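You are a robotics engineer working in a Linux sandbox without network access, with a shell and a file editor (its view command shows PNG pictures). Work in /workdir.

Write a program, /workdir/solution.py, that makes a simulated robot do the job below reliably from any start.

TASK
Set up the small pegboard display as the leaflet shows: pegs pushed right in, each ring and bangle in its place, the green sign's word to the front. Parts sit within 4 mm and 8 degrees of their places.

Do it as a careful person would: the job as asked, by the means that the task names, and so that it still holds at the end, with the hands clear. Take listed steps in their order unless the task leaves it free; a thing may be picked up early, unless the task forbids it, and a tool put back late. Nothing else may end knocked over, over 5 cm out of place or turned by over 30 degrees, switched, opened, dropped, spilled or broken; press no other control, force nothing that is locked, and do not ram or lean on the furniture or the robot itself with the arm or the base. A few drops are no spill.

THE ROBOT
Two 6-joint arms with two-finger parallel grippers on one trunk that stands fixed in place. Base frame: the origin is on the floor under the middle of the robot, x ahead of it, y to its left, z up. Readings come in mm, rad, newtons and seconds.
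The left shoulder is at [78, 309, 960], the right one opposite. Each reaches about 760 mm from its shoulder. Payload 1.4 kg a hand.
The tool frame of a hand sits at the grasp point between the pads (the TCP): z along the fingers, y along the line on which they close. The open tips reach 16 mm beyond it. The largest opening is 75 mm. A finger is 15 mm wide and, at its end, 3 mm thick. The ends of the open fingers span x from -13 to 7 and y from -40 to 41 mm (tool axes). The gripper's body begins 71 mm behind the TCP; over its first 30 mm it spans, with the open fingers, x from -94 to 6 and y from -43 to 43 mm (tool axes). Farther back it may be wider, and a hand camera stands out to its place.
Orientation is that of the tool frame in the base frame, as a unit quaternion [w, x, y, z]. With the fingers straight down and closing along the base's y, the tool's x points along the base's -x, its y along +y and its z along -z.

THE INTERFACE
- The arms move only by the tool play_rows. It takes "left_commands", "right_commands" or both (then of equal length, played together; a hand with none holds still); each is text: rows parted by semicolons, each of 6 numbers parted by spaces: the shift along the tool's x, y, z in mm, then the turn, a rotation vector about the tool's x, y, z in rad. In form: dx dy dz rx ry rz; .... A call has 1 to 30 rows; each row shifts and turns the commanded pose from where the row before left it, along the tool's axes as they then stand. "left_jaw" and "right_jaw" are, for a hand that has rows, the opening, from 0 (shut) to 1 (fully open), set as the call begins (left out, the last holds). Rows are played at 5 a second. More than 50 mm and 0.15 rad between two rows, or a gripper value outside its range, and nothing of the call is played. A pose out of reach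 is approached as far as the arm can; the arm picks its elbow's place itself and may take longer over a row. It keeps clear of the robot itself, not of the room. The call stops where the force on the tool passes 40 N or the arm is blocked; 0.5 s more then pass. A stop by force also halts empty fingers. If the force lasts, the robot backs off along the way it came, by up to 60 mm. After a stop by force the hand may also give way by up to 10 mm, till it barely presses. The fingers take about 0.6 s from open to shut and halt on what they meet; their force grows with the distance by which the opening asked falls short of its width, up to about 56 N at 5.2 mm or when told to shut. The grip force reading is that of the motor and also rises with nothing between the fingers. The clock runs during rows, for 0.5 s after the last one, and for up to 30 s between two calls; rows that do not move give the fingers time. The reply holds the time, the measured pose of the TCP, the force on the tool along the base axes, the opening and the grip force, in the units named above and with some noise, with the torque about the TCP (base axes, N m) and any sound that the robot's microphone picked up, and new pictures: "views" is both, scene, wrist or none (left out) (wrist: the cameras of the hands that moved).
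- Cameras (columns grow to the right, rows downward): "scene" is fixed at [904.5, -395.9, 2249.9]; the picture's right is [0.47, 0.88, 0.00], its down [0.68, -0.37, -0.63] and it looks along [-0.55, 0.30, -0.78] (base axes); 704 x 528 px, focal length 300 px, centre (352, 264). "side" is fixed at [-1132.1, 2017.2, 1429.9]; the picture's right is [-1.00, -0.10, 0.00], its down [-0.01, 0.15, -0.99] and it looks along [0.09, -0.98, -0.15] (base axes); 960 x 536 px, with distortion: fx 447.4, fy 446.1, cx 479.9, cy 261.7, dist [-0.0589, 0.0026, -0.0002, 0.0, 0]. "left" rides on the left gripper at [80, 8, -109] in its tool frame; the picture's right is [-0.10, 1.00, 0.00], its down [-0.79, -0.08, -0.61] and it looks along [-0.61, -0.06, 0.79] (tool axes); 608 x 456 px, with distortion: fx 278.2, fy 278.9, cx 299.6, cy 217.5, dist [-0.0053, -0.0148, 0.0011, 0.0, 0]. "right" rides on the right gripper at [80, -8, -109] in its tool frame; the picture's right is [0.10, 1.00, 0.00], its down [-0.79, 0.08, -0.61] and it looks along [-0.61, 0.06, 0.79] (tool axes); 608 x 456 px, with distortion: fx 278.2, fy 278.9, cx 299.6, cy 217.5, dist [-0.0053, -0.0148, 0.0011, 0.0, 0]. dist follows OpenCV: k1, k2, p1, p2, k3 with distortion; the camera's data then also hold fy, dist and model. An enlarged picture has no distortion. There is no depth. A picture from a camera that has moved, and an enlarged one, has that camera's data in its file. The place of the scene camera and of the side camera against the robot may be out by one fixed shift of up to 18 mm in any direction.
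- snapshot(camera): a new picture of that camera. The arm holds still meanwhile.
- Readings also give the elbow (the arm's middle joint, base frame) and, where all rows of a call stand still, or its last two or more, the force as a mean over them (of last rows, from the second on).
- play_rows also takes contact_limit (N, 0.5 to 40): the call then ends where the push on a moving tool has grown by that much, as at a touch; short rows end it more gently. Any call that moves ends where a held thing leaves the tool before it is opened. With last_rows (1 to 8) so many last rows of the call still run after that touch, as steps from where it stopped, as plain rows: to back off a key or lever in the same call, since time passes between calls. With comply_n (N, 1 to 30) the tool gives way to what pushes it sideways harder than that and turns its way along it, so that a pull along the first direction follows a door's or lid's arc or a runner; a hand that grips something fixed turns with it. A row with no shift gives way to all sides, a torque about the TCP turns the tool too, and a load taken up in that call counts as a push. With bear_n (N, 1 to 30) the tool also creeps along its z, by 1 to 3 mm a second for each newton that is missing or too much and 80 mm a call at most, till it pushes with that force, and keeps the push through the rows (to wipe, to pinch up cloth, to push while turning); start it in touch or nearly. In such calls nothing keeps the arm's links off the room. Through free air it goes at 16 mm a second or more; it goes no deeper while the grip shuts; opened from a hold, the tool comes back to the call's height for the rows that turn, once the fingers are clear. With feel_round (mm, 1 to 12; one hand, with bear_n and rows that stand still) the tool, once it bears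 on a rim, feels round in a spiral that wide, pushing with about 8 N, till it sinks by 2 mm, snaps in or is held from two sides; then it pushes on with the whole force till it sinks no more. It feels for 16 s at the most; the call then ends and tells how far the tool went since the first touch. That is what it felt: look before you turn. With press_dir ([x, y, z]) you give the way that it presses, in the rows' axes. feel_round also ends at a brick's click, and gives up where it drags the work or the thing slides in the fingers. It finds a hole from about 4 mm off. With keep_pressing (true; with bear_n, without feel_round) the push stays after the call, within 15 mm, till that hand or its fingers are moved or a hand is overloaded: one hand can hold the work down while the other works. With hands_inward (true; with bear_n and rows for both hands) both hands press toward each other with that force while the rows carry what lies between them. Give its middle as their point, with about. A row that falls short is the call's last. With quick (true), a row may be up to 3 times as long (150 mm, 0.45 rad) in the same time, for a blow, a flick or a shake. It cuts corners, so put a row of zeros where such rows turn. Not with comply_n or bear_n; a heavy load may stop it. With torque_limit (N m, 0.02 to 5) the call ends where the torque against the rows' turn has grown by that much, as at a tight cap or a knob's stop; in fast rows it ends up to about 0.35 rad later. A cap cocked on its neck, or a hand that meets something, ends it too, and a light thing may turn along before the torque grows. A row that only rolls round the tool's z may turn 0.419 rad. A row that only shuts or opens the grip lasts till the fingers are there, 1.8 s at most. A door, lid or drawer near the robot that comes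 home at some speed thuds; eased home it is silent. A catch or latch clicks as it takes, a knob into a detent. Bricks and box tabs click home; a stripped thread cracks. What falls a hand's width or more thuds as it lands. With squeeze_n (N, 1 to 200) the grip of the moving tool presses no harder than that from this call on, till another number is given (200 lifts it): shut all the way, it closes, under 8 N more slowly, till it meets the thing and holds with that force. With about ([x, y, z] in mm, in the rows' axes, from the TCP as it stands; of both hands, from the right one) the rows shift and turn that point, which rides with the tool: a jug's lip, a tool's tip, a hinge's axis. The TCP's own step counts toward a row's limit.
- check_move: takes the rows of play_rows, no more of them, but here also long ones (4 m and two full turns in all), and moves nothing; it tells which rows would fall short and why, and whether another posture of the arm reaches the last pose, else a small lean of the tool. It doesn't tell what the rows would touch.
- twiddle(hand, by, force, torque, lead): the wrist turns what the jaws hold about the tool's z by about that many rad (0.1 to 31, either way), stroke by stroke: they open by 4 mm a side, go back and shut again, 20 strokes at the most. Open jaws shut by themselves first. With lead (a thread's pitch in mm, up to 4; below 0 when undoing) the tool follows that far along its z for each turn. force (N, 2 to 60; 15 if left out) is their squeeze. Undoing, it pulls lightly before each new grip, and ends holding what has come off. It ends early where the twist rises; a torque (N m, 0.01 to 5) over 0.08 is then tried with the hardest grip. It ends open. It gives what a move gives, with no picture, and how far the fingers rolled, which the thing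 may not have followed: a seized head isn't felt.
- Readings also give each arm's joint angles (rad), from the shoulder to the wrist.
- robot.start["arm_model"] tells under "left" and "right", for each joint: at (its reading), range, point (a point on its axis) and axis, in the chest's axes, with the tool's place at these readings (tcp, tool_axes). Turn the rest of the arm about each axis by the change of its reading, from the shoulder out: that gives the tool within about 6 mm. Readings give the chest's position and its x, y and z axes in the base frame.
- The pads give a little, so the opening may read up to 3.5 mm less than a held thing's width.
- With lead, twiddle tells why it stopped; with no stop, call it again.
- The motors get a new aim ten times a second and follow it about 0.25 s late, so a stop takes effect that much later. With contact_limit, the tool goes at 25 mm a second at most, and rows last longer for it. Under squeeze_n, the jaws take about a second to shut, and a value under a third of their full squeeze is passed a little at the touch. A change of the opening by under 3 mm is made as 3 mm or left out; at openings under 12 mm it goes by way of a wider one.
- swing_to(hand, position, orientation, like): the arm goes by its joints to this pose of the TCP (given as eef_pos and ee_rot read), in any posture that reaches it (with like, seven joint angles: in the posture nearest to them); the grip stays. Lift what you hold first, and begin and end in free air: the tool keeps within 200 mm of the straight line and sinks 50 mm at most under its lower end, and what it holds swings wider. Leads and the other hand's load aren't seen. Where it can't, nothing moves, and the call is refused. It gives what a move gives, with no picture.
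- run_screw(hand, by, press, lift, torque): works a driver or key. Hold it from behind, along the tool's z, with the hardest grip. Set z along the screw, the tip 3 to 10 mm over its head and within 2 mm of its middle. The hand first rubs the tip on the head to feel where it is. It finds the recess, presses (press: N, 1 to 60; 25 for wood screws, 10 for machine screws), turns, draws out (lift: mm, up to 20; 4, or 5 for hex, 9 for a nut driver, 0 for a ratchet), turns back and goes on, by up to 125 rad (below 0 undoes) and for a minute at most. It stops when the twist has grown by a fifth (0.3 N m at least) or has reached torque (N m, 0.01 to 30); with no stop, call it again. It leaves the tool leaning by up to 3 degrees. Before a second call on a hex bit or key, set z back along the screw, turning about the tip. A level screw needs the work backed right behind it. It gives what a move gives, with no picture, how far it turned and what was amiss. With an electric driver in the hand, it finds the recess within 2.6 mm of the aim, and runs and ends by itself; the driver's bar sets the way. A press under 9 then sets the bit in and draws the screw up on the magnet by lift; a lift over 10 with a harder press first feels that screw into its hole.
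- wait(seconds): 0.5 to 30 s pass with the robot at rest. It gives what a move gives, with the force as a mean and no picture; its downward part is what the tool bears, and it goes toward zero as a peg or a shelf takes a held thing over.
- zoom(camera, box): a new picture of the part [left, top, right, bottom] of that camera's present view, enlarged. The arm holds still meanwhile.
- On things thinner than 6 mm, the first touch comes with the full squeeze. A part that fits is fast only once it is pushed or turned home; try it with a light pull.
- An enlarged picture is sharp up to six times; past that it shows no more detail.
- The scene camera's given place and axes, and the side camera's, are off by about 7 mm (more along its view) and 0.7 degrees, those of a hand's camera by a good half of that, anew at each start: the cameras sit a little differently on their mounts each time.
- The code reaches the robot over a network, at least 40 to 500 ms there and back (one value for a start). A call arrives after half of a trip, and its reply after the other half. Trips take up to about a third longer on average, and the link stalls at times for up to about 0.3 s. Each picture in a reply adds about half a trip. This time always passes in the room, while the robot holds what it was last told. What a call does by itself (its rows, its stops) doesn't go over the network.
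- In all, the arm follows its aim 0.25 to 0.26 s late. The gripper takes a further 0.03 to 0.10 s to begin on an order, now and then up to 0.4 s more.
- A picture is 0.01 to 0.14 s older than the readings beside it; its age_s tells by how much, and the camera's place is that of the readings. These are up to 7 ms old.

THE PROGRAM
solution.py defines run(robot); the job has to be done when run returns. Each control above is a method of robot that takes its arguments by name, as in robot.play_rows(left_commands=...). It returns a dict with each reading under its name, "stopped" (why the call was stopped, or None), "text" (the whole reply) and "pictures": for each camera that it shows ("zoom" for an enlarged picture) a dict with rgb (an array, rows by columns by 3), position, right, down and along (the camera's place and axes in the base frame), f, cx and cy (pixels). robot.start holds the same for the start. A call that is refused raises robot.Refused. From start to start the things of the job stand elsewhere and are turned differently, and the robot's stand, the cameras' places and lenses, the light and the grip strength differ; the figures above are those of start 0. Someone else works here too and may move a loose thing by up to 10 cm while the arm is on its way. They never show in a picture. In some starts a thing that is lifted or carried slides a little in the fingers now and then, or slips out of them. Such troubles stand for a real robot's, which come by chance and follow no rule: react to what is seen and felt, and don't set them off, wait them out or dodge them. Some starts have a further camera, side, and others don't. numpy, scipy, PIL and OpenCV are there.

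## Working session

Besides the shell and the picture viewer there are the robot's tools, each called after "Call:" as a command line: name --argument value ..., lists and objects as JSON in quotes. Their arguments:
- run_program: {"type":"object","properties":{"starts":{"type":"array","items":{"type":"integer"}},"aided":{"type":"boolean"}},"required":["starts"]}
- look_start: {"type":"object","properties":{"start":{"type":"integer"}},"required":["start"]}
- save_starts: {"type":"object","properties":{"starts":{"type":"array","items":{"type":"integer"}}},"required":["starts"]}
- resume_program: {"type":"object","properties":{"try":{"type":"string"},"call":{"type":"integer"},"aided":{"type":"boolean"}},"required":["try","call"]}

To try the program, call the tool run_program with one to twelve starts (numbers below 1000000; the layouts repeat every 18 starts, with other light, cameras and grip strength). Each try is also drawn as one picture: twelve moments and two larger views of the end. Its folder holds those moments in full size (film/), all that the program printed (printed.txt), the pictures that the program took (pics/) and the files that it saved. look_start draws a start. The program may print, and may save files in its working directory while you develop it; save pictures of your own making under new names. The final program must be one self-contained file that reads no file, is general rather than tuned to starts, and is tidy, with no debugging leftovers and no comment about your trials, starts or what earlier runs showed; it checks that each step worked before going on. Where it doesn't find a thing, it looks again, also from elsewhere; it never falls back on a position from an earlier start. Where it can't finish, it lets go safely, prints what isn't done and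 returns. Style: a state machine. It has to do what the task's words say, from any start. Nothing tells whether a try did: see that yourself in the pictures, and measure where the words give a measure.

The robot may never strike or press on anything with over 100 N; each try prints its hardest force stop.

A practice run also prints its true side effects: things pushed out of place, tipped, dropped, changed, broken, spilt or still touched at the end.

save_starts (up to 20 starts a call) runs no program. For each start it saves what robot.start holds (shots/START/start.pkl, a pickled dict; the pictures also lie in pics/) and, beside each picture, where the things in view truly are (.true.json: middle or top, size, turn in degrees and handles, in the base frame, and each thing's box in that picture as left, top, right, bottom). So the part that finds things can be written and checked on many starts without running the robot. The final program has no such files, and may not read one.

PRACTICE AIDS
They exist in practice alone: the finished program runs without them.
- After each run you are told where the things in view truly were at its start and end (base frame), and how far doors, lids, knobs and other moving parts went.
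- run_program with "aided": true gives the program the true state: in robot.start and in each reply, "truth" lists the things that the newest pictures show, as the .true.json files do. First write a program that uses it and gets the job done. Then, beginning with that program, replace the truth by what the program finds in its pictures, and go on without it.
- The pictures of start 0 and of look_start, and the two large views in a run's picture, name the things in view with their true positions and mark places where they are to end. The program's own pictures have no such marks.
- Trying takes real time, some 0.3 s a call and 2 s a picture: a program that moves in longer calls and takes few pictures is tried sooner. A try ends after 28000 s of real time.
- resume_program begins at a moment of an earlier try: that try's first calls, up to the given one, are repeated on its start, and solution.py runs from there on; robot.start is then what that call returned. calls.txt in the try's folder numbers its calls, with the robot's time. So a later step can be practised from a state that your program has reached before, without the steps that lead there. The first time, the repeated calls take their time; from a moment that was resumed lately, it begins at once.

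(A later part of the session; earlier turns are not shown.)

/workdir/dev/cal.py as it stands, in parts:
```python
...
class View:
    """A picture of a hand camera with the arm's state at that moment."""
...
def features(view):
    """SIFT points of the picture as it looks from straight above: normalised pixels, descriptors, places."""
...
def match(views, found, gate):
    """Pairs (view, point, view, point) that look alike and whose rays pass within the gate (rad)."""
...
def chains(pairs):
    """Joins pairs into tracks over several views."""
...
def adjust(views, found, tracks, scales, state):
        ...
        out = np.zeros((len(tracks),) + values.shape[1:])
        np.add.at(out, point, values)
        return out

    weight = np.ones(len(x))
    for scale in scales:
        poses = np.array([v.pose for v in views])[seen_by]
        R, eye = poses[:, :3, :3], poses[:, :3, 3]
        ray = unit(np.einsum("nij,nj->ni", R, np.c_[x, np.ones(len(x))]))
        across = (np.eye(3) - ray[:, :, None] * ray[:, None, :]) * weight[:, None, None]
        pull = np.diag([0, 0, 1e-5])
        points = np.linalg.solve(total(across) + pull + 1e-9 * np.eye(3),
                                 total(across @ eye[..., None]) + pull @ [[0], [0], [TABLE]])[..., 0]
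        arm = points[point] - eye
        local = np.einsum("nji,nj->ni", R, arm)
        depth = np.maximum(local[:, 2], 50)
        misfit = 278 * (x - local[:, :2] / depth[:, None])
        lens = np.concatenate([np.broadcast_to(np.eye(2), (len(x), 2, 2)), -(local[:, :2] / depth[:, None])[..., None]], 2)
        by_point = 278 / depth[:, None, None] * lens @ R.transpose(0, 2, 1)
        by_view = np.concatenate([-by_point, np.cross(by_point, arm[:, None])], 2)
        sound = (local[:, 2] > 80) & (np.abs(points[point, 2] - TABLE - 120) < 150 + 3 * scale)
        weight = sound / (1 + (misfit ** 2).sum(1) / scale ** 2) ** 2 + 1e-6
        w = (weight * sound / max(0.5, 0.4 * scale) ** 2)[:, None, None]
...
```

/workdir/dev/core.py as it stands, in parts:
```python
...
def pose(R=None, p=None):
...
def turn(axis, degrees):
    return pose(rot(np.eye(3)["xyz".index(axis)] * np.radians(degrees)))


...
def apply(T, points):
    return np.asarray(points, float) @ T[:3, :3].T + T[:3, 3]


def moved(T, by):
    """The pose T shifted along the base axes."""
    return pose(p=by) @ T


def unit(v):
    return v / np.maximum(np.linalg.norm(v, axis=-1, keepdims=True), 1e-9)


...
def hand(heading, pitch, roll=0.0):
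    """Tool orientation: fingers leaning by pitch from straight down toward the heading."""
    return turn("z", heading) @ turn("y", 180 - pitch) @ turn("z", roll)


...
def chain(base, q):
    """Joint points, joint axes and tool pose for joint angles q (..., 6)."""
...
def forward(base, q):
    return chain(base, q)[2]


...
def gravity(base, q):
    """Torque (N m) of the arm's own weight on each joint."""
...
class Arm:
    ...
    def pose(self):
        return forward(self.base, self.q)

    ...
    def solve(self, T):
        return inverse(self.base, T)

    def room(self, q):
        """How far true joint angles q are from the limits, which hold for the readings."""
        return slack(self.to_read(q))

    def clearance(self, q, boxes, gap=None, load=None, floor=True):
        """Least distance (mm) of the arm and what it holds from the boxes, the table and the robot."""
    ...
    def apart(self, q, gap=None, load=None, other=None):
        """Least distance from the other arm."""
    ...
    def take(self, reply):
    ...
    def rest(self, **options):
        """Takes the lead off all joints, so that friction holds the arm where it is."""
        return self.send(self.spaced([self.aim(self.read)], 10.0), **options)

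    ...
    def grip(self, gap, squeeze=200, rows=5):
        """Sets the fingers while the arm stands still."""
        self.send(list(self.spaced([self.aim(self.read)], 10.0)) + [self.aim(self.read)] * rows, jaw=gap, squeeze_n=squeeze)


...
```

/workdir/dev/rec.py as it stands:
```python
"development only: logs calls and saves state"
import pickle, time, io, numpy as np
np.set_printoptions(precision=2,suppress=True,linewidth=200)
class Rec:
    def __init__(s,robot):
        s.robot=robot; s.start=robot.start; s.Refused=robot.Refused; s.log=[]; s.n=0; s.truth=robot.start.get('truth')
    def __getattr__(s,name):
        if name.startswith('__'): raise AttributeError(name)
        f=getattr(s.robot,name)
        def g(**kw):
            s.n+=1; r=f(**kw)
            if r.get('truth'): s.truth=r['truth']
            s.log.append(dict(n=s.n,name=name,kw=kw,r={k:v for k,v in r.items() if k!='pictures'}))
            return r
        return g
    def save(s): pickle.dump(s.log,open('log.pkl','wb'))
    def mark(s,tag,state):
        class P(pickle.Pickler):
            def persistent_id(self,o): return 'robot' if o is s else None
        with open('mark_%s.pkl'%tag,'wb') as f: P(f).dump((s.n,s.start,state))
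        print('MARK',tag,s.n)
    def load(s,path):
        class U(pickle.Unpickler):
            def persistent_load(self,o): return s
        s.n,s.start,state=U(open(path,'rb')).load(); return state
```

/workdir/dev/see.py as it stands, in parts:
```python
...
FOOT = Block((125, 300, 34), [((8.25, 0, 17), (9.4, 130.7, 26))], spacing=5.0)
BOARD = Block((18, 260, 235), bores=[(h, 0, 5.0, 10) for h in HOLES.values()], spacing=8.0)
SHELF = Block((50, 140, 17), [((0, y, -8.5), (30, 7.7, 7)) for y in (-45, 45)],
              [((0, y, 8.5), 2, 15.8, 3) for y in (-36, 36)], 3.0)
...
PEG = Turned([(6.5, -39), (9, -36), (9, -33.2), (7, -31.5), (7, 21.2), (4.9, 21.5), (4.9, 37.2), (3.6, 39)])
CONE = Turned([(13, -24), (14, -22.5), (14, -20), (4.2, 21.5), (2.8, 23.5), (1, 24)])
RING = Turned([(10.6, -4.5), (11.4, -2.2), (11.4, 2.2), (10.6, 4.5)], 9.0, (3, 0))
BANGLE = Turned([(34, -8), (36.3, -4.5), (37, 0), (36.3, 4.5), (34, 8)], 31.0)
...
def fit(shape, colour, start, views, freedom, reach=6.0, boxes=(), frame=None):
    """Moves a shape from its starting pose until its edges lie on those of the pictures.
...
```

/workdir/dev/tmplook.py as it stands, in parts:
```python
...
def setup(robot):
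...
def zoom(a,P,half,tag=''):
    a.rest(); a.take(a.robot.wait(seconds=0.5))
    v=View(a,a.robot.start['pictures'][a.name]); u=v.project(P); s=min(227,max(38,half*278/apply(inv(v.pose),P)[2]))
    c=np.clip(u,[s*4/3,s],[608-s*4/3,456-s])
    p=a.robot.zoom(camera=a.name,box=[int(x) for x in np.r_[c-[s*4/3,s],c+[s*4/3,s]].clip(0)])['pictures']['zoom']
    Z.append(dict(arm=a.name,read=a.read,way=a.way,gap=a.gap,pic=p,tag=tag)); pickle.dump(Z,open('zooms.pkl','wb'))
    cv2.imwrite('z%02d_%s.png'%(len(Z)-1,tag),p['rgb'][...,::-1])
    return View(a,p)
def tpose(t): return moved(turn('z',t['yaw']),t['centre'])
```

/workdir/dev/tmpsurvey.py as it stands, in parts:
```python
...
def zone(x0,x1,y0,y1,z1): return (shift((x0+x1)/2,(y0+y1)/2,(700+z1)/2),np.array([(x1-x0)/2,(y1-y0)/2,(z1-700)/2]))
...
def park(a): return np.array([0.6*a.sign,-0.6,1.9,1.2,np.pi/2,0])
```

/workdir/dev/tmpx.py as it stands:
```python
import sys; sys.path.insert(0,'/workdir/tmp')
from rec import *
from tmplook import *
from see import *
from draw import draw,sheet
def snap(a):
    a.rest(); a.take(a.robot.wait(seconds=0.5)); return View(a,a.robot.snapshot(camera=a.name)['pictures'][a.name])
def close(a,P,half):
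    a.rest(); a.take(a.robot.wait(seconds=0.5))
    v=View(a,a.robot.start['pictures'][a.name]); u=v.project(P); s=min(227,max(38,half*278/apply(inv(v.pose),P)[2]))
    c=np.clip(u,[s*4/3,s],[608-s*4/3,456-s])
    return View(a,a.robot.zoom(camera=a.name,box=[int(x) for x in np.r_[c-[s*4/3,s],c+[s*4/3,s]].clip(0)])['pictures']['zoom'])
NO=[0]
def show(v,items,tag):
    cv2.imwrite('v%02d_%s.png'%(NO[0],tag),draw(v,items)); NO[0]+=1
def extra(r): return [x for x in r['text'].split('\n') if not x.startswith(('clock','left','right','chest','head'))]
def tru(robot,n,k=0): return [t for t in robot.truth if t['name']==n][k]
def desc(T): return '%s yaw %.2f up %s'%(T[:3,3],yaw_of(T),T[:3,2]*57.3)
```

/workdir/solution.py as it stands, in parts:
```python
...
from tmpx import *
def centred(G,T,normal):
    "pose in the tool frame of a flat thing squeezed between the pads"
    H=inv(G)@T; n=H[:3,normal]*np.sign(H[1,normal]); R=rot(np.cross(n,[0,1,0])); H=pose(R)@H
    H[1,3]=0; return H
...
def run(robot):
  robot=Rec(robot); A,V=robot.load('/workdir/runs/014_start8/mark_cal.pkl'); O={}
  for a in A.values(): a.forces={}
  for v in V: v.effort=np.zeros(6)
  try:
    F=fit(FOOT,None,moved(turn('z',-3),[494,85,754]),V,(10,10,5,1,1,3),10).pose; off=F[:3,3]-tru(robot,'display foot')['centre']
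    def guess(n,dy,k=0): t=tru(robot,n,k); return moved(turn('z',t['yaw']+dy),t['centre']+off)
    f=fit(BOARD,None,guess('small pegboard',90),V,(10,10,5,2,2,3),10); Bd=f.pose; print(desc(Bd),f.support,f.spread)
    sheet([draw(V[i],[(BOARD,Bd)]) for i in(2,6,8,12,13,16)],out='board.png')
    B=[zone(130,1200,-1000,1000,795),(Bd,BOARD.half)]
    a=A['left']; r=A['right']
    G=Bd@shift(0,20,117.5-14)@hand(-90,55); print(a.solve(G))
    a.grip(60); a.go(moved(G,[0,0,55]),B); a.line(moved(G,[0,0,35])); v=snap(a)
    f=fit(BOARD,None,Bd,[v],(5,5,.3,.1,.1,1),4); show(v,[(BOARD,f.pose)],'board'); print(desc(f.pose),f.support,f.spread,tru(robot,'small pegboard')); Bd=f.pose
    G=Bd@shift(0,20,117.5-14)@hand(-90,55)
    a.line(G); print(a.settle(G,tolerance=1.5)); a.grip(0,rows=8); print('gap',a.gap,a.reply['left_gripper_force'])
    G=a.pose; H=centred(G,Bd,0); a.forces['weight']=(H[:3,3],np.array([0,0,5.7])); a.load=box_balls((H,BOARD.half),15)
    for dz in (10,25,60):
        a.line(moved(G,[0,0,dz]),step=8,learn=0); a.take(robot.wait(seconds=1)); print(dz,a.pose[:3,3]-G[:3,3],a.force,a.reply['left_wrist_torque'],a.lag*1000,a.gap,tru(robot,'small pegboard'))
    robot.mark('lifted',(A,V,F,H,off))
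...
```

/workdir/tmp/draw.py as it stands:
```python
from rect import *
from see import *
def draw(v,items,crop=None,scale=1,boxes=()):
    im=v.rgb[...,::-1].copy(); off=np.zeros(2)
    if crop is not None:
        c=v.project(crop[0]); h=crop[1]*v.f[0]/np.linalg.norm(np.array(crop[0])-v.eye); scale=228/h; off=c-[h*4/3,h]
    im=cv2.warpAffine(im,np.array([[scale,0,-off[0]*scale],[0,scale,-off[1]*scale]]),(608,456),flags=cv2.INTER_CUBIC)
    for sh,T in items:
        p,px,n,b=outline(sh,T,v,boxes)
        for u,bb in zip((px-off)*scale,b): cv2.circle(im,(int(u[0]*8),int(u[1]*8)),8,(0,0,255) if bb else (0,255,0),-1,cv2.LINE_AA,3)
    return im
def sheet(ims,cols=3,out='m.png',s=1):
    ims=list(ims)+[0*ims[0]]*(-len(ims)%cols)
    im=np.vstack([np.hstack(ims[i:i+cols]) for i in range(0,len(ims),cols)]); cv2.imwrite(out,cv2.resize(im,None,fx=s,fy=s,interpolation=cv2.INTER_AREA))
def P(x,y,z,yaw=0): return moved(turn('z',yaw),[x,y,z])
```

Call:
resume_program --try "014_start8" --call 100 --aided true

```text
start 8: the program crashed; ended at 195 s after 19 calls; force stops 0; side effects: show board is still touched; picture: runs/019_start8/film.png
truly, at the start (base frame, mm): display foot middle [494.0, 85.0, 757.0], turned -93.0 degrees; small pegboard middle [355.0, 362.0, 866.0], turned -5.0 degrees; display peg middle [305.0, 160.0, 759.0], turned -72.0 degrees; display peg middle [317.0, 124.0, 759.0], turned -72.0 degrees; display peg middle [329.0, 90.0, 759.0], turned -72.0 degrees; display peg middle [340.0, 55.0, 759.0], turned -72.0 degrees; display peg middle [351.0, 21.0, 759.0], turned -72.0 degrees; display peg middle [363.0, -13.0, 759.0], turned -72.0 degrees; ring shelf middle [312.0, 242.0, 748.0], turned -12.0 degrees; ring cone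 middle [610.0, 55.0, 764.0], turned -52.0 degrees; wide band ring middle [570.0, -138.0, 744.0], turned -96.0 degrees; ring cone middle [594.0, -12.0, 764.0], turned -1.0 degrees; wide band ring middle [482.0, -111.0, 744.0], turned 74.0 degrees; resin bangle middle [360.0, -230.0, 748.0], turned -83.0 degrees; resin bangle middle [264.0, -113.0, 748.0], turned -82.0 degrees; resin bangle middle [243.0, -214.0, 748.0], turned -97.0 degrees
truly, at the end (base frame, mm): display foot middle [494.0, 85.0, 757.0], turned -93.0 degrees; small pegboard middle [359.0, 362.0, 942.0], turned -5.0 degrees; display peg middle [305.0, 160.0, 759.0], turned -72.0 degrees; display peg middle [317.0, 124.0, 759.0], turned -72.0 degrees; display peg middle [329.0, 90.0, 759.0], turned -72.0 degrees; display peg middle [340.0, 55.0, 759.0], turned -72.0 degrees; display peg middle [351.0, 21.0, 759.0], turned -72.0 degrees; display peg middle [363.0, -13.0, 759.0], turned -72.0 degrees; ring shelf middle [312.0, 242.0, 748.0], turned -12.0 degrees; ring cone middle [610.0, 55.0, 764.0], turned -52.0 degrees; wide band ring middle [570.0, -138.0, 744.0], turned -96.0 degrees; ring cone middle [594.0, -12.0, 764.0], turned -1.0 degrees; wide band ring middle [482.0, -111.0, 744.0], turned 74.0 degrees; resin bangle middle [360.0, -230.0, 748.0], turned -83.0 degrees; resin bangle middle [264.0, -113.0, 748.0], turned -82.0 degrees; resin bangle middle [243.0, -214.0, 748.0], turned -97.0 degrees
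[371.88 353.67 862.97] yaw 84.49 up [ 0.92  4.98 57.08] 0.8786747550163323 [0.12 0.09 0.12 0.06 0.07 0.07]
[ 0.44 -0.47  2.48  0.27  2.05  0.27]
[370.69 352.81 862.98] yaw 84.36 up [ 0.92  4.98 57.08] 0.5 [1.   4.82 0.25 0.09 0.1  0.51] {'name': 'small pegboard', 'centre': [355.0, 362.0, 866.0], 'size': [260.0, 18.0, 235.0], 'yaw': -5.0, 'tilt': 5, 'foot_top_z': [748.0, 983.0]}
0.5282951491507928
gap 17.8 52.5
10 [ 1.3   0.45 14.68] [ 1.05  0.88 -5.24] [0.06, 0.11, -0.03] [ 0.59 -2.21 -2.94 19.57  6.13 -3.65] 17.8 {'name': 'small pegboard', 'centre': [358.0, 362.0, 881.0], 'size': [260.0, 18.0, 235.0], 'yaw': -5.0, 'tilt': 5, 'foot_top_z': [761.0, 1001.0]}
25 [ 1.47  0.21 27.4 ] [-0.25 -0.6  -6.63] [0.12, 0.07, 0.01] [-1.3   2.96 -8.78 26.61  2.75 -3.65] 17.8 {'name': 'small pegboard', 'centre': [358.0, 362.0, 894.0], 'size': [260.0, 18.0, 235.0], 'yaw': -5.0, 'tilt': 5, 'foot_top_z': [774.0, 1014.0]}
60 [ 1.77 -0.48 62.06] [-2.03 -1.17 -7.33] [0.07, 0.04, -0.05] [-0.57  9.42 -7.2  24.8  -8.95 -1.03] 17.8 {'name': 'small pegboard', 'centre': [358.0, 360.0, 928.0], 'size': [260.0, 18.0, 235.0], 'yaw': -5.0, 'tilt': 5, 'foot_top_z': [809.0, 1048.0]}
MARK lifted 118
Traceback (most recent call last):
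  File "solution.py", line 30, in run
    a.go(moved(goal,[0,0,60])@inv(H),B,step=25,upright=H[:3,2],margin=8); a.line(moved(goal,[0,0,45])@inv(H))
    ~~~~^^^^^^^^^^^^^^^^^^^^^^^^^^^^^^^^^^^^^^^^^^^^^^^^^^^^^^^^^^^^^^^^
  File "/workdir/dev/core.py", line 433, in go
    raise Trouble("the %s arm does not reach" % self.name)
core.Trouble: the left arm does not reach
```

```bash
cd /workdir; cat >> dev/tmpx.py <<'E'
def centred(G,T,normal):
    "pose in the tool frame of a flat thing squeezed between the pads"
    H=inv(G)@T; n=H[:3,normal]*np.sign(H[1,normal]); R=rot(np.cross(n,[0,1,0])); H=pose(R)@H
    H[1,3]=0; return H
def about(p,T): return pose(p=p)@T@pose(p=-np.array(p,float))
E
python - <<'E'
s=open('solution.py').read()
i=s.index("def centred"); j=s.index("def run")
s=s[:i]+s[j:]
i=s.index("  robot=Rec"); j=s.index("    def guess")
s=s[:i]+'''  robot=Rec(robot); O={}
  try:
    A,V=setup(robot); robot.mark('cal',(A,V)); off=np.zeros(3)
    t=tru(robot,'display foot'); F=fit(FOOT,None,moved(turn('z',t['yaw']+90),t['centre']),V,(10,10,5,1,1,3),14).pose; off=F[:3,3]-t['centre']; print(off)
'''+s[j:]
s=s.replace("hand(-90,55)","hand(-90,50)")
open('solution.py','w').write(s)
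E
```

```text
(no output)
```

Call:
run_program --starts '[11]' --aided true

```text
start 11: the program ran to its end; ended at 218 s after 126 calls; force stops 0; side effects: show board is still touched; picture: runs/020_start11/film.png
truly, at the start (base frame, mm): display foot middle [450.0, 3.0, 757.0], turned -82.0 degrees; small pegboard middle [411.0, 299.0, 865.0], turned -1.0 degrees; display peg middle [274.0, 115.0, 759.0], turned -80.0 degrees; display peg middle [281.0, 77.0, 759.0], turned -80.0 degrees; display peg middle [287.0, 42.0, 759.0], turned -80.0 degrees; display peg middle [293.0, 6.0, 759.0], turned -80.0 degrees; display peg middle [299.0, -29.0, 759.0], turned -80.0 degrees; display peg middle [305.0, -65.0, 759.0], turned -80.0 degrees; ring shelf middle [329.0, 209.0, 748.0], turned 176.0 degrees; ring cone middle [557.0, -225.0, 764.0], turned -105.0 degrees; wide band ring middle [506.0, -228.0, 744.0], turned -66.0 degrees; ring cone middle [440.0, -259.0, 764.0], turned -94.0 degrees; wide band ring middle [421.0, -189.0, 744.0], turned -80.0 degrees; resin bangle middle [321.0, -277.0, 748.0], turned -101.0 degrees; resin bangle middle [210.0, -152.0, 748.0], turned -103.0 degrees; resin bangle middle [209.0, -289.0, 748.0], turned -86.0 degrees
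truly, at the end (base frame, mm): display foot middle [450.0, 3.0, 757.0], turned -82.0 degrees; small pegboard middle [459.0, 2.0, 910.0], turned -82.0 degrees; display peg middle [274.0, 115.0, 759.0], turned -80.0 degrees; display peg middle [281.0, 77.0, 759.0], turned -80.0 degrees; display peg middle [287.0, 42.0, 759.0], turned -80.0 degrees; display peg middle [293.0, 6.0, 759.0], turned -80.0 degrees; display peg middle [299.0, -29.0, 759.0], turned -80.0 degrees; display peg middle [305.0, -65.0, 759.0], turned -80.0 degrees; ring shelf middle [329.0, 209.0, 748.0], turned 176.0 degrees; ring cone middle [557.0, -225.0, 764.0], turned -105.0 degrees; wide band ring middle [506.0, -228.0, 744.0], turned -66.0 degrees; ring cone middle [440.0, -259.0, 764.0], turned -94.0 degrees; wide band ring middle [421.0, -189.0, 744.0], turned -80.0 degrees; resin bangle middle [321.0, -277.0, 748.0], turned -101.0 degrees; resin bangle middle [210.0, -152.0, 748.0], turned -103.0 degrees; resin bangle middle [209.0, -289.0, 748.0], turned -86.0 degrees
MARK cal 100
[-9.8  -9.73 -4.26]
[411.94 291.43 861.61] yaw 87.11 up [ 0.93  0.18 57.29] 0.9329865361077111 [0.07 0.07 0.08 0.05 0.04 0.05]
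[-0.01 -0.33  2.35  0.26  1.61  0.03]
[412.34 292.39 861.84] yaw 87.15 up [ 0.96  0.18 57.29] 0.7307692307692307 [0.48 4.96 0.27 0.1  0.1  0.26] {'name': 'small pegboard', 'centre': [411.0, 299.0, 865.0], 'size': [260.0, 18.0, 235.0], 'yaw': -1.0, 'tilt': 0, 'foot_top_z': [748.0, 983.0]}
1.2753347749261357
gap 17.8 58.5
10 [ 1.14 -0.71 12.46] [-0.03  0.34 -7.32] [-0.04, 0.03, -0.01] [  2.07  -4.54 -10.56  26.53  -4.12  -0.48] 17.8 {'name': 'small pegboard', 'centre': [411.0, 299.0, 876.0], 'size': [260.0, 18.0, 235.0], 'yaw': -1.0, 'tilt': 0, 'foot_top_z': [758.0, 995.0]}
25 [ 1.76 -1.03 27.19] [ 0.04 -0.52 -7.06] [0.03, 0.01, 0.04] [  1.7   -5.82 -12.14  32.02  -2.71  -0.47] 17.8 {'name': 'small pegboard', 'centre': [412.0, 298.0, 891.0], 'size': [260.0, 18.0, 235.0], 'yaw': -1.0, 'tilt': 1, 'foot_top_z': [772.0, 1010.0]}
60 [ 0.21 -1.29 60.33] [-1.87 -0.73 -7.34] [0.01, 0.07, -0.01] [  7.    14.51 -26.42  40.93  -3.83   2.57] 17.8 {'name': 'small pegboard', 'centre': [411.0, 298.0, 925.0], 'size': [260.0, 18.0, 235.0], 'yaw': -1.0, 'tilt': 1, 'foot_top_z': [805.0, 1044.0]}
MARK lifted 115
[450.03  -8.21 905.98] yaw 5.42 up [ 1.24  0.35 57.29] {'name': 'small pegboard', 'centre': [458.0, 1.0, 911.0], 'size': [260.0, 18.0, 235.0], 'yaw': -83.0, 'tilt': 0, 'foot_top_z': [793.0, 1028.0]} {'name': 'display foot', 'centre': [450.0, 3.0, 757.0], 'size': [300.0, 125.0, 34.0], 'yaw': -82.0, 'tilt': 0, 'foot_top_z': [740.0, 774.0]} [  4.44   9.52   4.57  -8.09 -11.44   4.68] [ -4.65   5.38  -4.45   0.85 -12.77   1.86] [-5.1  1.2 -5.4]
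[441.32  -6.9  756.55] yaw 6.64 up [ 0.49 -0.34 57.3 ] 0.7313432835820896 [0.11 0.16 0.14 0.07 0.1  0.07]
[451.27  -7.99 909.6 ] yaw 5.67 up [ 1.49  0.2  57.28] 0.9485049833887044 [0.09 0.08 0.08 0.06 0.08 0.05]
MARK hover 126
```

```bash
cd /workdir; cp solution.py tmp/exp_board.py
cat > solution.py <<'E'
import sys,re; sys.path.insert(0,'/workdir/dev')
from tmpx import *
def run(robot):
  robot=Rec(robot); A,V=robot.load('/workdir/runs/020_start11/mark_cal.pkl'); S=[]; rng=np.random.default_rng(3)
  try:
    B=[zone(130,1200,-1000,1000,795),(tpose(tru(robot,'small pegboard')),np.array([150,35,130.])),zone(600,1200,-1000,1000,1000)]
    for n in('right','left'):
        a=A[n]; Q=[]
        while len(Q)<36:
            q=rng.uniform(LOW+.1,HIGH-.1,(4000,6)); T=forward(a.base,q)@a.mount
            ray=unit(T[:,:3,2]-0.35*T[:,:3,1]); hit=T[:,:3,3]+ray*((760-T[:,2,3])/np.minimum(ray[:,2],-.01))[:,None]
            ok=(ray[:,2]<-0.35)&(hit[:,0]>280)&(hit[:,0]<620)&(np.abs(hit[:,1]-a.sign*40)<220)&(T[:,2,3]>860)&(T[:,2,3]<1200)&(a.room(q)>.08); q=q[ok]
            if len(q): Q+=list(q[(a.clearance(q,B)>25)&(a.apart(q)>50)])
        Q=Q[:36]
        while Q:
            q=Q.pop(int(np.argmin([np.abs(q-a.q).max() for q in Q])))
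            try: a.go(q,B)
            except Trouble as e: print(e,extra(a.reply)); continue
            a.rest(); a.take(robot.wait(seconds=0.5)); p=robot.snapshot(camera=n)['pictures'][n]
            S.append(dict(arm=n,read=a.read,way=a.way,gap=a.gap,pic=p))
        a.go(park(a),B)
        for g in(75,40,15):
            a.grip(g); zoom(a,apply(a.pose,[0,0,-5]),50,'fingers')
  finally:
    robot.save(); D=pickle.load(open('/workdir/runs/020_start11/survey.pkl','rb')); D['V']+=S; pickle.dump(D,open('survey.pkl','wb'))
E
```

```text
(no output)
```

Call:
resume_program --try "020_start11" --call 100 --aided true

```text
start 11: the program ran to its end; ended at 601 s after 315 calls; force stops 0; side effects: none; picture: runs/021_start11/film.png
truly, at the start (base frame, mm): display foot middle [450.0, 3.0, 757.0], turned -82.0 degrees; small pegboard middle [411.0, 299.0, 865.0], turned -1.0 degrees; display peg middle [274.0, 115.0, 759.0], turned -80.0 degrees; display peg middle [281.0, 77.0, 759.0], turned -80.0 degrees; display peg middle [287.0, 42.0, 759.0], turned -80.0 degrees; display peg middle [293.0, 6.0, 759.0], turned -80.0 degrees; display peg middle [299.0, -29.0, 759.0], turned -80.0 degrees; display peg middle [305.0, -65.0, 759.0], turned -80.0 degrees; ring shelf middle [329.0, 209.0, 748.0], turned 176.0 degrees; ring cone middle [557.0, -225.0, 764.0], turned -105.0 degrees; wide band ring middle [506.0, -228.0, 744.0], turned -66.0 degrees; ring cone middle [440.0, -259.0, 764.0], turned -94.0 degrees; wide band ring middle [421.0, -189.0, 744.0], turned -80.0 degrees; resin bangle middle [321.0, -277.0, 748.0], turned -101.0 degrees; resin bangle middle [210.0, -152.0, 748.0], turned -103.0 degrees; resin bangle middle [209.0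, -289.0, 748.0], turned -86.0 degrees
truly, at the end (base frame, mm): display foot middle [450.0, 3.0, 757.0], turned -82.0 degrees; small pegboard middle [411.0, 299.0, 865.0], turned -1.0 degrees; display peg middle [274.0, 115.0, 759.0], turned -80.0 degrees; display peg middle [281.0, 77.0, 759.0], turned -80.0 degrees; display peg middle [287.0, 42.0, 759.0], turned -80.0 degrees; display peg middle [293.0, 6.0, 759.0], turned -80.0 degrees; display peg middle [299.0, -29.0, 759.0], turned -80.0 degrees; display peg middle [305.0, -65.0, 759.0], turned -80.0 degrees; ring shelf middle [329.0, 209.0, 748.0], turned 176.0 degrees; ring cone middle [557.0, -225.0, 764.0], turned -105.0 degrees; wide band ring middle [506.0, -228.0, 744.0], turned -66.0 degrees; ring cone middle [440.0, -259.0, 764.0], turned -94.0 degrees; wide band ring middle [421.0, -189.0, 744.0], turned -80.0 degrees; resin bangle middle [321.0, -277.0, 748.0], turned -101.0 degrees; resin bangle middle [210.0, -152.0, 748.0], turned -103.0 degrees; resin bangle middle [209.0, -289.0, 748.0], turned -86.0 degrees
```

```bash
cd /workdir/tmp; cat > diag1.py <<'E'
from draw import *
import cal
run='../runs/021_start11'
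A,V,D,Pt,N=load('../runs/020_start11'); D2=pickle.load(open(run+'/survey.pkl','rb'))
for v in D2['V'][24:]:
    a=A[v['arm']]; a.read,a.way,a.gap=v['read'],v['way'],v['gap']; V.append(View(a,v['pic']))
t=time.time(); found=[features(v) for v in V]; print(time.time()-t,[len(f[0]) for f in found])
tr=chains(match(V,found,0.025)); print(time.time()-t,len(tr)); tr=[t for t in tr if len(t)>=4]; print(len(tr))
for v in V: v.rgb_=None
pickle.dump((found,tr),open('diag_tracks.pkl','wb'))
E
time python diag1.py
```

```text
42.53802013397217 [993, 474, 764, 692, 1061, 884, 917, 794, 510, 637, 469, 803, 940, 930, 825, 990, 831, 1084, 1144, 928, 748, 481, 1168, 1085, 545, 664, 776, 591, 343, 679, 615, 785, 667, 280, 701, 608, 345, 443, 768, 973, 827, 627, 987, 1074, 302, 700, 728, 471, 713, 595, 241, 568, 190, 248, 307, 166, 378, 813, 941, 300, 887, 797, 850, 1033, 950, 939, 450, 334, 259, 849, 758, 623, 411, 834, 779, 745, 998, 667, 253, 926, 734, 828, 295, 143, 682, 532, 527, 410, 798, 922, 976, 263, 1003, 884, 645, 729]
54.679864168167114 6432
2969
real	0m55.577s
user	1m10.329s
sys	0m2.160s
```

```bash
cd /workdir/tmp; cat > diag2.py <<'E'
from draw import *
import scipy.sparse as sp, scipy.sparse.linalg as sl
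run='../runs/021_start11'
A,V,D,Pt,N=load('../runs/020_start11'); D2=pickle.load(open(run+'/survey.pkl','rb'))
for v in D2['V'][24:]:
    a=A[v['arm']]; a.read,a.way,a.gap=v['read'],v['way'],v['gap']; V.append(View(a,v['pic']))
found,tracks=pickle.load(open('diag_tracks.pkl','rb'))
point=np.array([n for n,t in enumerate(tracks) for _ in t]); seen=np.array([i for t in tracks for i,_ in t]); x=np.array([found[i][0][k] for t in tracks for i,k in t])
poses=np.array([v.pose for v in V]); P0=poses.copy(); nv=len(V); arm=np.array([v.arm.name=='left' for v in V])*1
def total(v):
    o=np.zeros((len(tracks),)+v.shape[1:]); np.add.at(o,point,v); return o
R,eye=poses[seen,:3,:3],poses[seen,:3,3]; ray=unit(np.einsum('nij,nj->ni',R,np.c_[x,np.ones(len(x))])); ac=np.eye(3)-ray[:,:,None]*ray[:,None,:]
X=np.linalg.solve(total(ac)+1e-7*np.eye(3),total(ac@eye[...,None]))[...,0]
K=np.zeros((2,5)); INT=len(sys.argv)>1
for scale in(5,4,3,2,2,1.5,1,1,.7,.7,.7,.7):
    R,eye=poses[seen,:3,:3],poses[seen,:3,3]; d=X[point]-eye; l=np.einsum('nji,nj->ni',R,d); z=np.maximum(l[:,2],50); u=l[:,:2]/z[:,None]; k=K[arm[seen]]; r2=(u**2).sum(1,keepdims=True)
    res=278*(x-(u*(1+k[:,:2]+k[:,4:]*r2)+k[:,2:4])); w=np.sqrt((l[:,2]>60)/(1+(res**2).sum(1)/scale**2)**2)/0.4
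    lens=np.concatenate([np.broadcast_to(np.eye(2),(len(x),2,2)),-u[...,None]],2); bp=278/z[:,None,None]*lens@R.transpose(0,2,1); bv=np.concatenate([-bp,np.cross(bp,d[:,None])],2)
    bk=278*np.concatenate([u[...,None]*np.eye(2),np.broadcast_to(np.eye(2),(len(x),2,2)),(u*r2)[...,None]],2)
    cols=np.c_[seen[:,None]*6+np.arange(6),nv*6+arm[seen][:,None]*5+np.arange(5),nv*6+10+point[:,None]*3+np.arange(3)]
    J=sp.csr_matrix(((np.concatenate([bv,bk,bp],2)*w[:,None,None]).ravel(),np.repeat(cols,2,0).ravel(),np.arange(0,len(x)*28+1,14)),shape=(2*len(x),nv*6+10+3*len(tracks)))
    pr=np.r_[np.tile([1/20**2]*3+[1/.1**2]*3,nv),[1e4 if INT else 1e14]*10,np.full(3*len(tracks),1e-4)]
    cur=np.r_[np.concatenate([np.r_[p[:3,3]-q[:3,3],log(p[:3,:3]@q[:3,:3].T)] for p,q in zip(poses,P0)]),K.ravel(),np.zeros(3*len(tracks))]
    H=(J.T@J+sp.diags(pr)).tocsc(); g=J.T@(res*w[:,None]).ravel()-pr*cur; m=nv*6+10
    Hp=H[m:,m:].tobsr((3,3)); Hi=sp.bsr_matrix((np.linalg.inv(Hp.data),Hp.indices,Hp.indptr)); Bm=H[:m,m:]; S=(H[:m,:m]-Bm@Hi@Bm.T).toarray()
    s=np.linalg.solve(S,g[:m]-Bm@(Hi@g[m:])); X+=(Hi@(g[m:]-Bm.T@s)).reshape(-1,3); K+=s[nv*6:].reshape(2,5)
    for i in range(nv): poses[i,:3,3]+=s[6*i:6*i+3]; poses[i,:3,:3]=rot(s[6*i+3:6*i+6])@poses[i,:3,:3]
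    e=np.linalg.norm(res,axis=1)
print('median',np.median(e),(e<1).mean(),'K',K*1000); cnt=np.bincount(seen[e<1],minlength=nv); print(cnt)
for v,p in zip(V,poses): v.pose=p; v.eye=p[:3,3]
src=[];dst=[]
for t in D['start']['truth']:
    c=np.array(t['centre']); n=t['name']
    sh,T={'display foot':(FOOT,turn('z',t['yaw']+90)),'small pegboard':(BOARD,turn('z',t['yaw']+90)),'ring shelf':(SHELF,turn('z',t['yaw']+90)),'display peg':(PEG,turn('z',t['yaw']+90)@turn('y',90)),'ring cone':(CONE,np.eye(4)),'wide band ring':(RING,np.eye(4)),'resin bangle':(BANGLE,np.eye(4))}[n]
    T=moved(turn('z',-1.7)@moved(T,c-[450,3,757]),[440.2,-6.7,753]); vs=[v for v,k in zip(V,cnt) if k>40 and v.eye[2]>950][::2]
    f=fit(sh,None,T,vs,(5,5,5,2,2,2),6); print(n,f.pose[:3,3],f.pose[:3,3]-c,round(f.support,2),f.pose[:3,2]*57.3)
    src.append(f.pose[:3,3]); dst.append(c+[0,0,.5*(n in('ring shelf','wide band ring','small pegboard'))])
pickle.dump(dict(poses=poses,cnt=cnt,src=np.array(src),dst=np.array(dst),S=S,X=X,read=[v.read for v in V],way=[v.way for v in V],arm=arm,mount={n:Arm(a.robot,n).mount for n,a in A.items()}),open('diag_free.pkl','wb'))
E
time python diag2.py 1 | head -3; time python diag2.py
```

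```text
median 2.0868209733618963 0.4431549295774648 K [[-0.84 -0.39 -1.66 -2.05 -0.12]
 [-0.36 -0.22 -2.   -2.44  0.05]]
[296  85 150 154 123 169 223 169 136 188 133 226 148 152 234 318  82 166 191 117 312 100 392 378 181 155 214 164  34 162  91 241 181  59 166 153  41 114 161 175 146 207 191 355  39 171 197 132 249
median 2.085498191137779 0.4424507042253521 K [[-0.  0. -0. -0. -0.]
 [ 0. -0. -0. -0. -0.]]
[295  85 150 157 122 168 224 166 138 187 132 228 145 152 236 318  79 163 188 114 311 101 396 376 182 156 213 166  35 159  90 241 183  58 165 155  41 114 161 175 147 211 191 354  40 169 197 134 249
 117  22  63  11  14  21  13  79 164 199  64 201 185 218 311 331 209  41  73  25 261 227 146  25 243 210 261 277 109  18 206 106  96  56  20 154 111  84  50 321 372 408  37 384 126 206 215]
display foot [439.9   -6.25 754.05] [-10.1   -9.25  -2.95] 0.97 [ 1.46  0.1  57.28]
small pegboard [411.92 290.79 862.68] [ 0.92 -8.21 -2.32] 0.92 [ 1.    0.09 57.29]
display peg [267.58 110.93 758.56] [-6.42 -4.07 -0.44] 0.96 [56.7   8.19 -0.97]
display peg [273.04  73.12 758.82] [-7.96 -3.88 -0.18] 0.95 [56.71  8.12 -1.28]
display peg [278.13  37.41 758.95] [-8.87 -4.59 -0.05] 0.97 [56.69  8.2  -1.46]
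display peg [283.26   1.8  758.83] [-9.74 -4.2  -0.17] 0.97 [56.69  8.24 -1.43]
display peg [288.34 -33.71 758.56] [-10.66  -4.71  -0.44] 0.98 [56.7   8.15 -1.32]
display peg [293.49 -69.49 758.62] [-11.51  -4.49  -0.38] 0.97 [56.71  8.12 -1.14]
ring shelf [325.   203.22 747.3 ] [-4.   -5.78 -0.7 ] 0.98 [ 1.09  0.17 57.29]
ring cone [ 538.84 -236.9   760.59] [-18.16 -11.9   -3.41] 0.99 [ 0.44  0.38 57.3 ]
wide band ring [ 488.63 -238.73  740.75] [-17.37 -10.73  -3.25] 0.98 [ 3.74 -2.11 57.14]
ring cone [ 421.97 -267.91  762.67] [-18.03  -8.91  -1.33] 0.99 [ 0.8   0.01 57.29]
wide band ring [ 404.32 -196.88  742.61] [-16.68  -7.88  -1.39] 0.96 [ 1.48 -1.35 57.26]
resin bangle [ 302.01 -282.03  747.83] [-18.99  -5.03  -0.17] 0.97 [ 0.23  0.89 57.29]
resin bangle [ 194.92 -154.04  749.92] [-15.08  -2.04   1.92] 0.87 [ 1.22 -0.36 57.29]
resin bangle [ 189.82 -290.57  749.85] [-19.18  -1.57   1.85] 0.86 [ 1.42  0.83 57.28]
real	0m7.121s
user	0m6.996s
sys	0m0.310s

real	0m7.081s
user	0m7.100s
sys	0m0.168s
```

```bash
cd /workdir/tmp; cat > diag3.py <<'E'
from ld import *
D=pickle.load(open('diag_free.pkl','rb'))
def sim(p,x): return (1+p[6])*(x-[400,0,760])@rot(p[3:6]).T+p[:3]+[400,0,760]
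p=least_squares(lambda p:(sim(p,D['src'])-D['dst']).ravel(),np.zeros(7)).x; print(p[:3],np.degrees(p[3:6]),p[6]*1000,np.std(sim(p,D['src'])-D['dst'],0))
poses=np.array([pose(rot(p[3:6])@T[:3,:3],sim(p,T[:3,3])) for T in D['poses']])
def fk(base,q,geo):
    # product of exponentials with geometry errors at each joint
    pts,axes,T=chain(base,q); E=np.tile(np.eye(4),(len(q),1,1))
    out=T.copy()
    for j in range(5,-1,-1):
        g=geo[j]
        if not g.any(): continue
        a=axes[:,j]; b=[np.tile([1.,0,0],(len(q),1)),axes[:,0],unit(pts[:,2]-pts[:,1]),unit(pts[:,3]-pts[:,2]),unit(pts[:,4]-pts[:,3]),axes[:,4]][j]
        Fm=np.stack([b,np.cross(a,b),a],-1); R=Rotation.from_rotvec(Fm@g[3:]).as_matrix()
        out[:,:3,3]=np.einsum('nij,nj->ni',R,out[:,:3,3]-pts[:,j])+pts[:,j]+Fm@g[:3]; out[:,:3,:3]=R@out[:,:3,:3]
    return out
for k,n in enumerate(('right','left')):
    m=(D['arm']==k)&(D['cnt']>50); q=np.array(D['read'])[m]; way=np.array(D['way'])[m]; C=poses[m]; base=np.array([60,-300+600*k,960.]); G=gravity(base,q)
    def res(x):
        qq=q+x[:6]+x[6:12]*way+x[12:18]*G+x[60:66]*(q-q.mean(0))+x[66:72]*np.sign(G)+x[72:78]*np.sin(2*q)+x[78:84]*np.cos(2*q); T=fk(base,qq,x[24:60].reshape(6,6))@D['mount'][n]@pose(rot(x[21:24]),x[18:21])
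        return np.c_[C[:,:3,3]-T[:,:3,3],300*Rotation.from_matrix(C[:,:3,:3]@T[:,:3,:3].transpose(0,2,1)).as_rotvec()]
    std=list(range(24))
    for name,idx in(('std',std),('base',std+[24,25,26,27,28]),('geo',std+list(range(24,60))),('gain',std+list(range(60,66))),('base+gain',std+[24,25,26,27,28]+list(range(60,66))),('base+sign',std+[24,25,26,27,28]+list(range(67,72))),('base+harm',std+[24,25,26,27,28]+list(range(60,66))+list(range(72,84)))):
        sc=np.r_[[.1]*6,[.01]*12,[5]*3,[.01]*3,np.tile([5,5,5,.02,.02,.001],6),[.03]*24]; sc[24:27]=20
        def f(y):
            x=np.zeros(84); x[idx]=y*sc[idx]; return np.r_[res(x).ravel()/.4,y]
        r=least_squares(f,np.zeros(len(idx)),loss='soft_l1'); x=np.zeros(84); x[idx]=r.x*sc[idx]
        print(n,name,round(r.cost),1.48*np.median(np.abs(res(x)),0)); print('    off',np.degrees(x[:6]),'play',x[6:12]*1e3,'flex',x[12:18]*1e3,'mount',x[18:21],np.degrees(x[21:24]))
        if name!='std': print('    base',x[24:27],np.degrees(x[27:29]),'gain',x[60:66]*1e3,'sign',x[66:72]*1e3)
        if name=='geo': print(x[24:60].reshape(6,6)*[1,1,1,57.3,57.3,57.3])
E
time python diag3.py
```

```text
[9.95 8.04 2.12] [ 0.13 -0.93  1.78] 0.8004327875443256 [0.33 0.22 0.31]
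right std 1317 [6.09 4.53 1.94 2.32 1.73 1.07]
    off [-0.69  0.72 -1.36  5.45  0.68 -0.4 ] play [-2.26 -1.99  1.42  3.77  0.98  0.6 ] flex [  0.    -0.01  -2.44  -4.91  -2.84 -20.99] mount [ 2.23 -1.31 15.83] [ 0.34 -0.44 -0.44]
right base 268 [0.95 0.62 0.5  0.57 0.64 0.36]
    off [ 0.46  0.22 -0.01  4.08  0.96  0.66] play [-1.95 -0.39 -0.3  -0.84 -0.8   0.02] flex [ 0.    0.98  0.46  4.95 12.64 -1.58] mount [1.71 4.11 4.58] [ 0.28 -0.11 -0.14]
    base [16.92 -0.71 -4.8 ] [ 0.28 -0.93] gain [0. 0. 0. 0. 0. 0.] sign [0. 0. 0. 0. 0. 0.]
right geo 249 [0.75 0.47 0.47 0.69 0.73 0.48]
    off [ 0.39  0.16 -0.19  3.83  0.85  0.6 ] play [-1.96 -0.18 -0.07 -0.62 -0.85 -0.45] flex [ 0.    1.09  1.63  4.   12.34 -1.6 ] mount [1.57 4.56 3.84] [ 0.26 -0.14 -0.16]
    base [17.52 -0.84 -4.41] [ 0.31 -0.96] gain [0. 0. 0. 0. 0. 0.] sign [0. 0. 0. 0. 0. 0.]
[[17.52 -0.84 -4.41  0.31 -0.96  0.  ]
 [-0.28 -2.27  0.25  0.01 -0.05  0.  ]
 [-0.24  0.06  0.25 -0.03 -0.03 -0.  ]
 [ 0.98 -0.59  0.25  0.01 -0.06  0.  ]
 [ 0.78 -0.25 -0.47  0.06 -0.16  0.  ]
 [-0.47 -0.24  0.35  0.03  0.03  0.  ]]
right gain 1254 [5.98 4.59 1.68 2.79 1.91 1.49]
    off [-0.74  1.21 -3.86  5.46  0.64 -0.44] play [-1.77 -2.65  0.27  4.02  0.88  1.58] flex [  0.    -1.37   6.4  -16.05 -29.98  -6.15] mount [ 2.35 -0.4  14.81] [ 0.24 -0.43 -0.44]
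    base [0. 0. 0.] [0. 0.] gain [ -6.09  17.55  13.07  -3.44 -10.31   2.61] sign [0. 0. 0. 0. 0. 0.]
right base+gain 265 [0.99 0.63 0.52 0.61 0.76 0.36]
    off [ 0.46  0.44 -0.22  4.07  0.97  0.65] play [-2.08 -0.41 -0.21 -0.75 -0.75  0.09] flex [-0.    0.12  1.48  2.71 11.72 -2.16] mount [1.72 4.07 4.68] [ 0.29 -0.11 -0.14]
    base [16.96 -0.63 -4.4 ] [ 0.3  -0.93] gain [ 0.77  5.89 -1.07 -2.69 -0.79 -0.43] sign [0. 0. 0. 0. 0. 0.]
right base+sign 237 [0.82 0.61 0.54 0.42 0.54 0.37]
    off [0.46 0.04 0.13 3.88 0.95 0.66] play [-2.04 -0.    0.04 -1.01 -0.61 -0.26] flex [ 0.    0.78  0.21  3.32 12.77  1.03] mount [1.69 4.04 4.62] [ 0.27 -0.1  -0.13]
    base [16.89 -0.73 -4.34] [ 0.28 -0.99] gain [0. 0. 0. 0. 0. 0.] sign [ 0.    5.86  0.2   2.63  0.27 -0.19]
right base+harm 236 [0.65 0.67 0.55 0.52 0.52 0.33]
    off [ 0.46 -0.16  0.37  4.12  0.97  0.65] play [-2.37  0.6   0.   -0.4  -0.92 -0.02] flex [-0.    1.74 -0.39  5.6   4.95 -0.85] mount [1.74 4.09 4.7 ] [ 0.27 -0.11 -0.15]
    base [16.87 -0.74 -4.45] [ 0.25 -0.91] gain [ 0.23  5.26  2.55  6.82  3.67 -0.  ] sign [0. 0. 0. 0. 0. 0.]
left std 940 [3.46 3.59 1.51 2.06 2.04 1.62]
    off [-1.45  0.11 -0.17 -0.98 -3.11  2.8 ] play [-2.26 -1.82 -0.2   1.63 -2.63 -4.  ] flex [  0.     0.71   0.35   4.88 -10.3  -87.87] mount [-0.29  2.09 -8.5 ] [ 0.16 -0.44 -0.25]
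left base 203 [0.49 0.4  0.52 0.35 0.45 0.37]
    off [-0.59  0.29 -0.04 -0.63 -2.23  3.24] play [-2.09 -0.02  0.1  -0.24  0.46 -0.54] flex [ 0.    0.89  0.28  4.64 11.28 -7.12] mount [-0.38  1.97 -8.59] [ 0.21 -0.21 -0.11]
    base [-2.35 -5.08 -1.78] [-0.06 -1.09] gain [0. 0. 0. 0. 0. 0.] sign [0. 0. 0. 0. 0. 0.]
left geo 188 [0.45 0.43 0.53 0.47 0.42 0.41]
    off [-0.61  0.17 -0.04 -0.45 -2.11  3.17] play [-2.26  0.12  0.2  -0.2   0.28 -0.55] flex [ 0.    0.95  0.25  4.67 10.7   1.23] mount [-0.56 -0.2  -5.78] [ 0.23 -0.22 -0.11]
    base [-3.09 -5.32 -1.59] [ 0.03 -1.08] gain [0. 0. 0. 0. 0. 0.] sign [0. 0. 0. 0. 0. 0.]
[[-3.09 -5.32 -1.59  0.03 -1.08 -0.  ]
 [-0.1   0.6   0.12 -0.03  0.04  0.  ]
 [-0.34  0.03  0.12  0.03  0.04 -0.  ]
 [-0.06  0.07  0.12 -0.05  0.07 -0.  ]
 [-0.04 -0.12 -0.02 -0.05  0.02 -0.  ]
 [-0.02  0.71 -3.51 -0.08 -0.1   0.  ]]
left gain 874 [3.29 3.34 1.02 1.89 1.61 1.48]
    off [-1.41  2.28 -2.78 -0.9  -3.12  2.83] play [-0.69 -2.72 -0.61  2.   -1.21 -4.68] flex [ 0.   -6.21  9.61  0.59  0.15 -4.65] mount [-0.81  2.39 -8.83] [ 0.18 -0.42 -0.21]
    base [0. 0. 0.] [0. 0.] gain [ 0.39 58.52  4.59 -5.17  4.05  4.35] sign [0. 0. 0. 0. 0. 0.]
left base+gain 200 [0.56 0.48 0.49 0.35 0.44 0.36]
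    off [-0.59 -0.01  0.02 -0.53 -2.21  3.24] play [-2.19  0.01  0.1  -0.14  0.57 -0.61] flex [ 0.    1.66 -0.04  3.29  4.79 -2.01] mount [-0.4   1.97 -8.58] [ 0.21 -0.21 -0.11]
    base [-2.33 -5.09 -2.04] [-0.04 -1.07] gain [ 0.63 -6.42 -0.53 -1.59 -2.59  0.14] sign [0. 0. 0. 0. 0. 0.]
left base+sign 200 [0.44 0.41 0.5  0.33 0.4  0.39]
    off [-0.59  0.25 -0.04 -0.65 -2.24  3.24] play [-1.96  0.06  0.12 -0.25  0.16 -0.65] flex [ 0.    0.89  0.32  4.12  7.68 -0.97] mount [-0.39  1.99 -8.57] [ 0.22 -0.21 -0.11]
    base [-2.35 -5.09 -1.76] [-0.06 -1.09] gain [0. 0. 0. 0. 0. 0.] sign [ 0.    0.4  -0.05  0.68  1.08 -0.52]
left base+harm 192 [0.53 0.47 0.55 0.32 0.4  0.32]
    off [-0.6  -0.17  0.38 -0.43 -2.23  3.22] play [-2.14 -0.17  0.28 -0.16  0.57 -0.49] flex [ 0.    2.43 -1.59  4.28 -0.88 -0.74] mount [-0.39  2.   -8.56] [ 0.19 -0.21 -0.11]
    base [-2.3  -4.99 -2.59] [-0.05 -1.07] gain [ 1.93  4.63  2.58  0.69 -1.94  0.23] sign [0. 0. 0. 0. 0. 0.]
real	0m3.912s
user	0m6.882s
sys	0m0.048s
```

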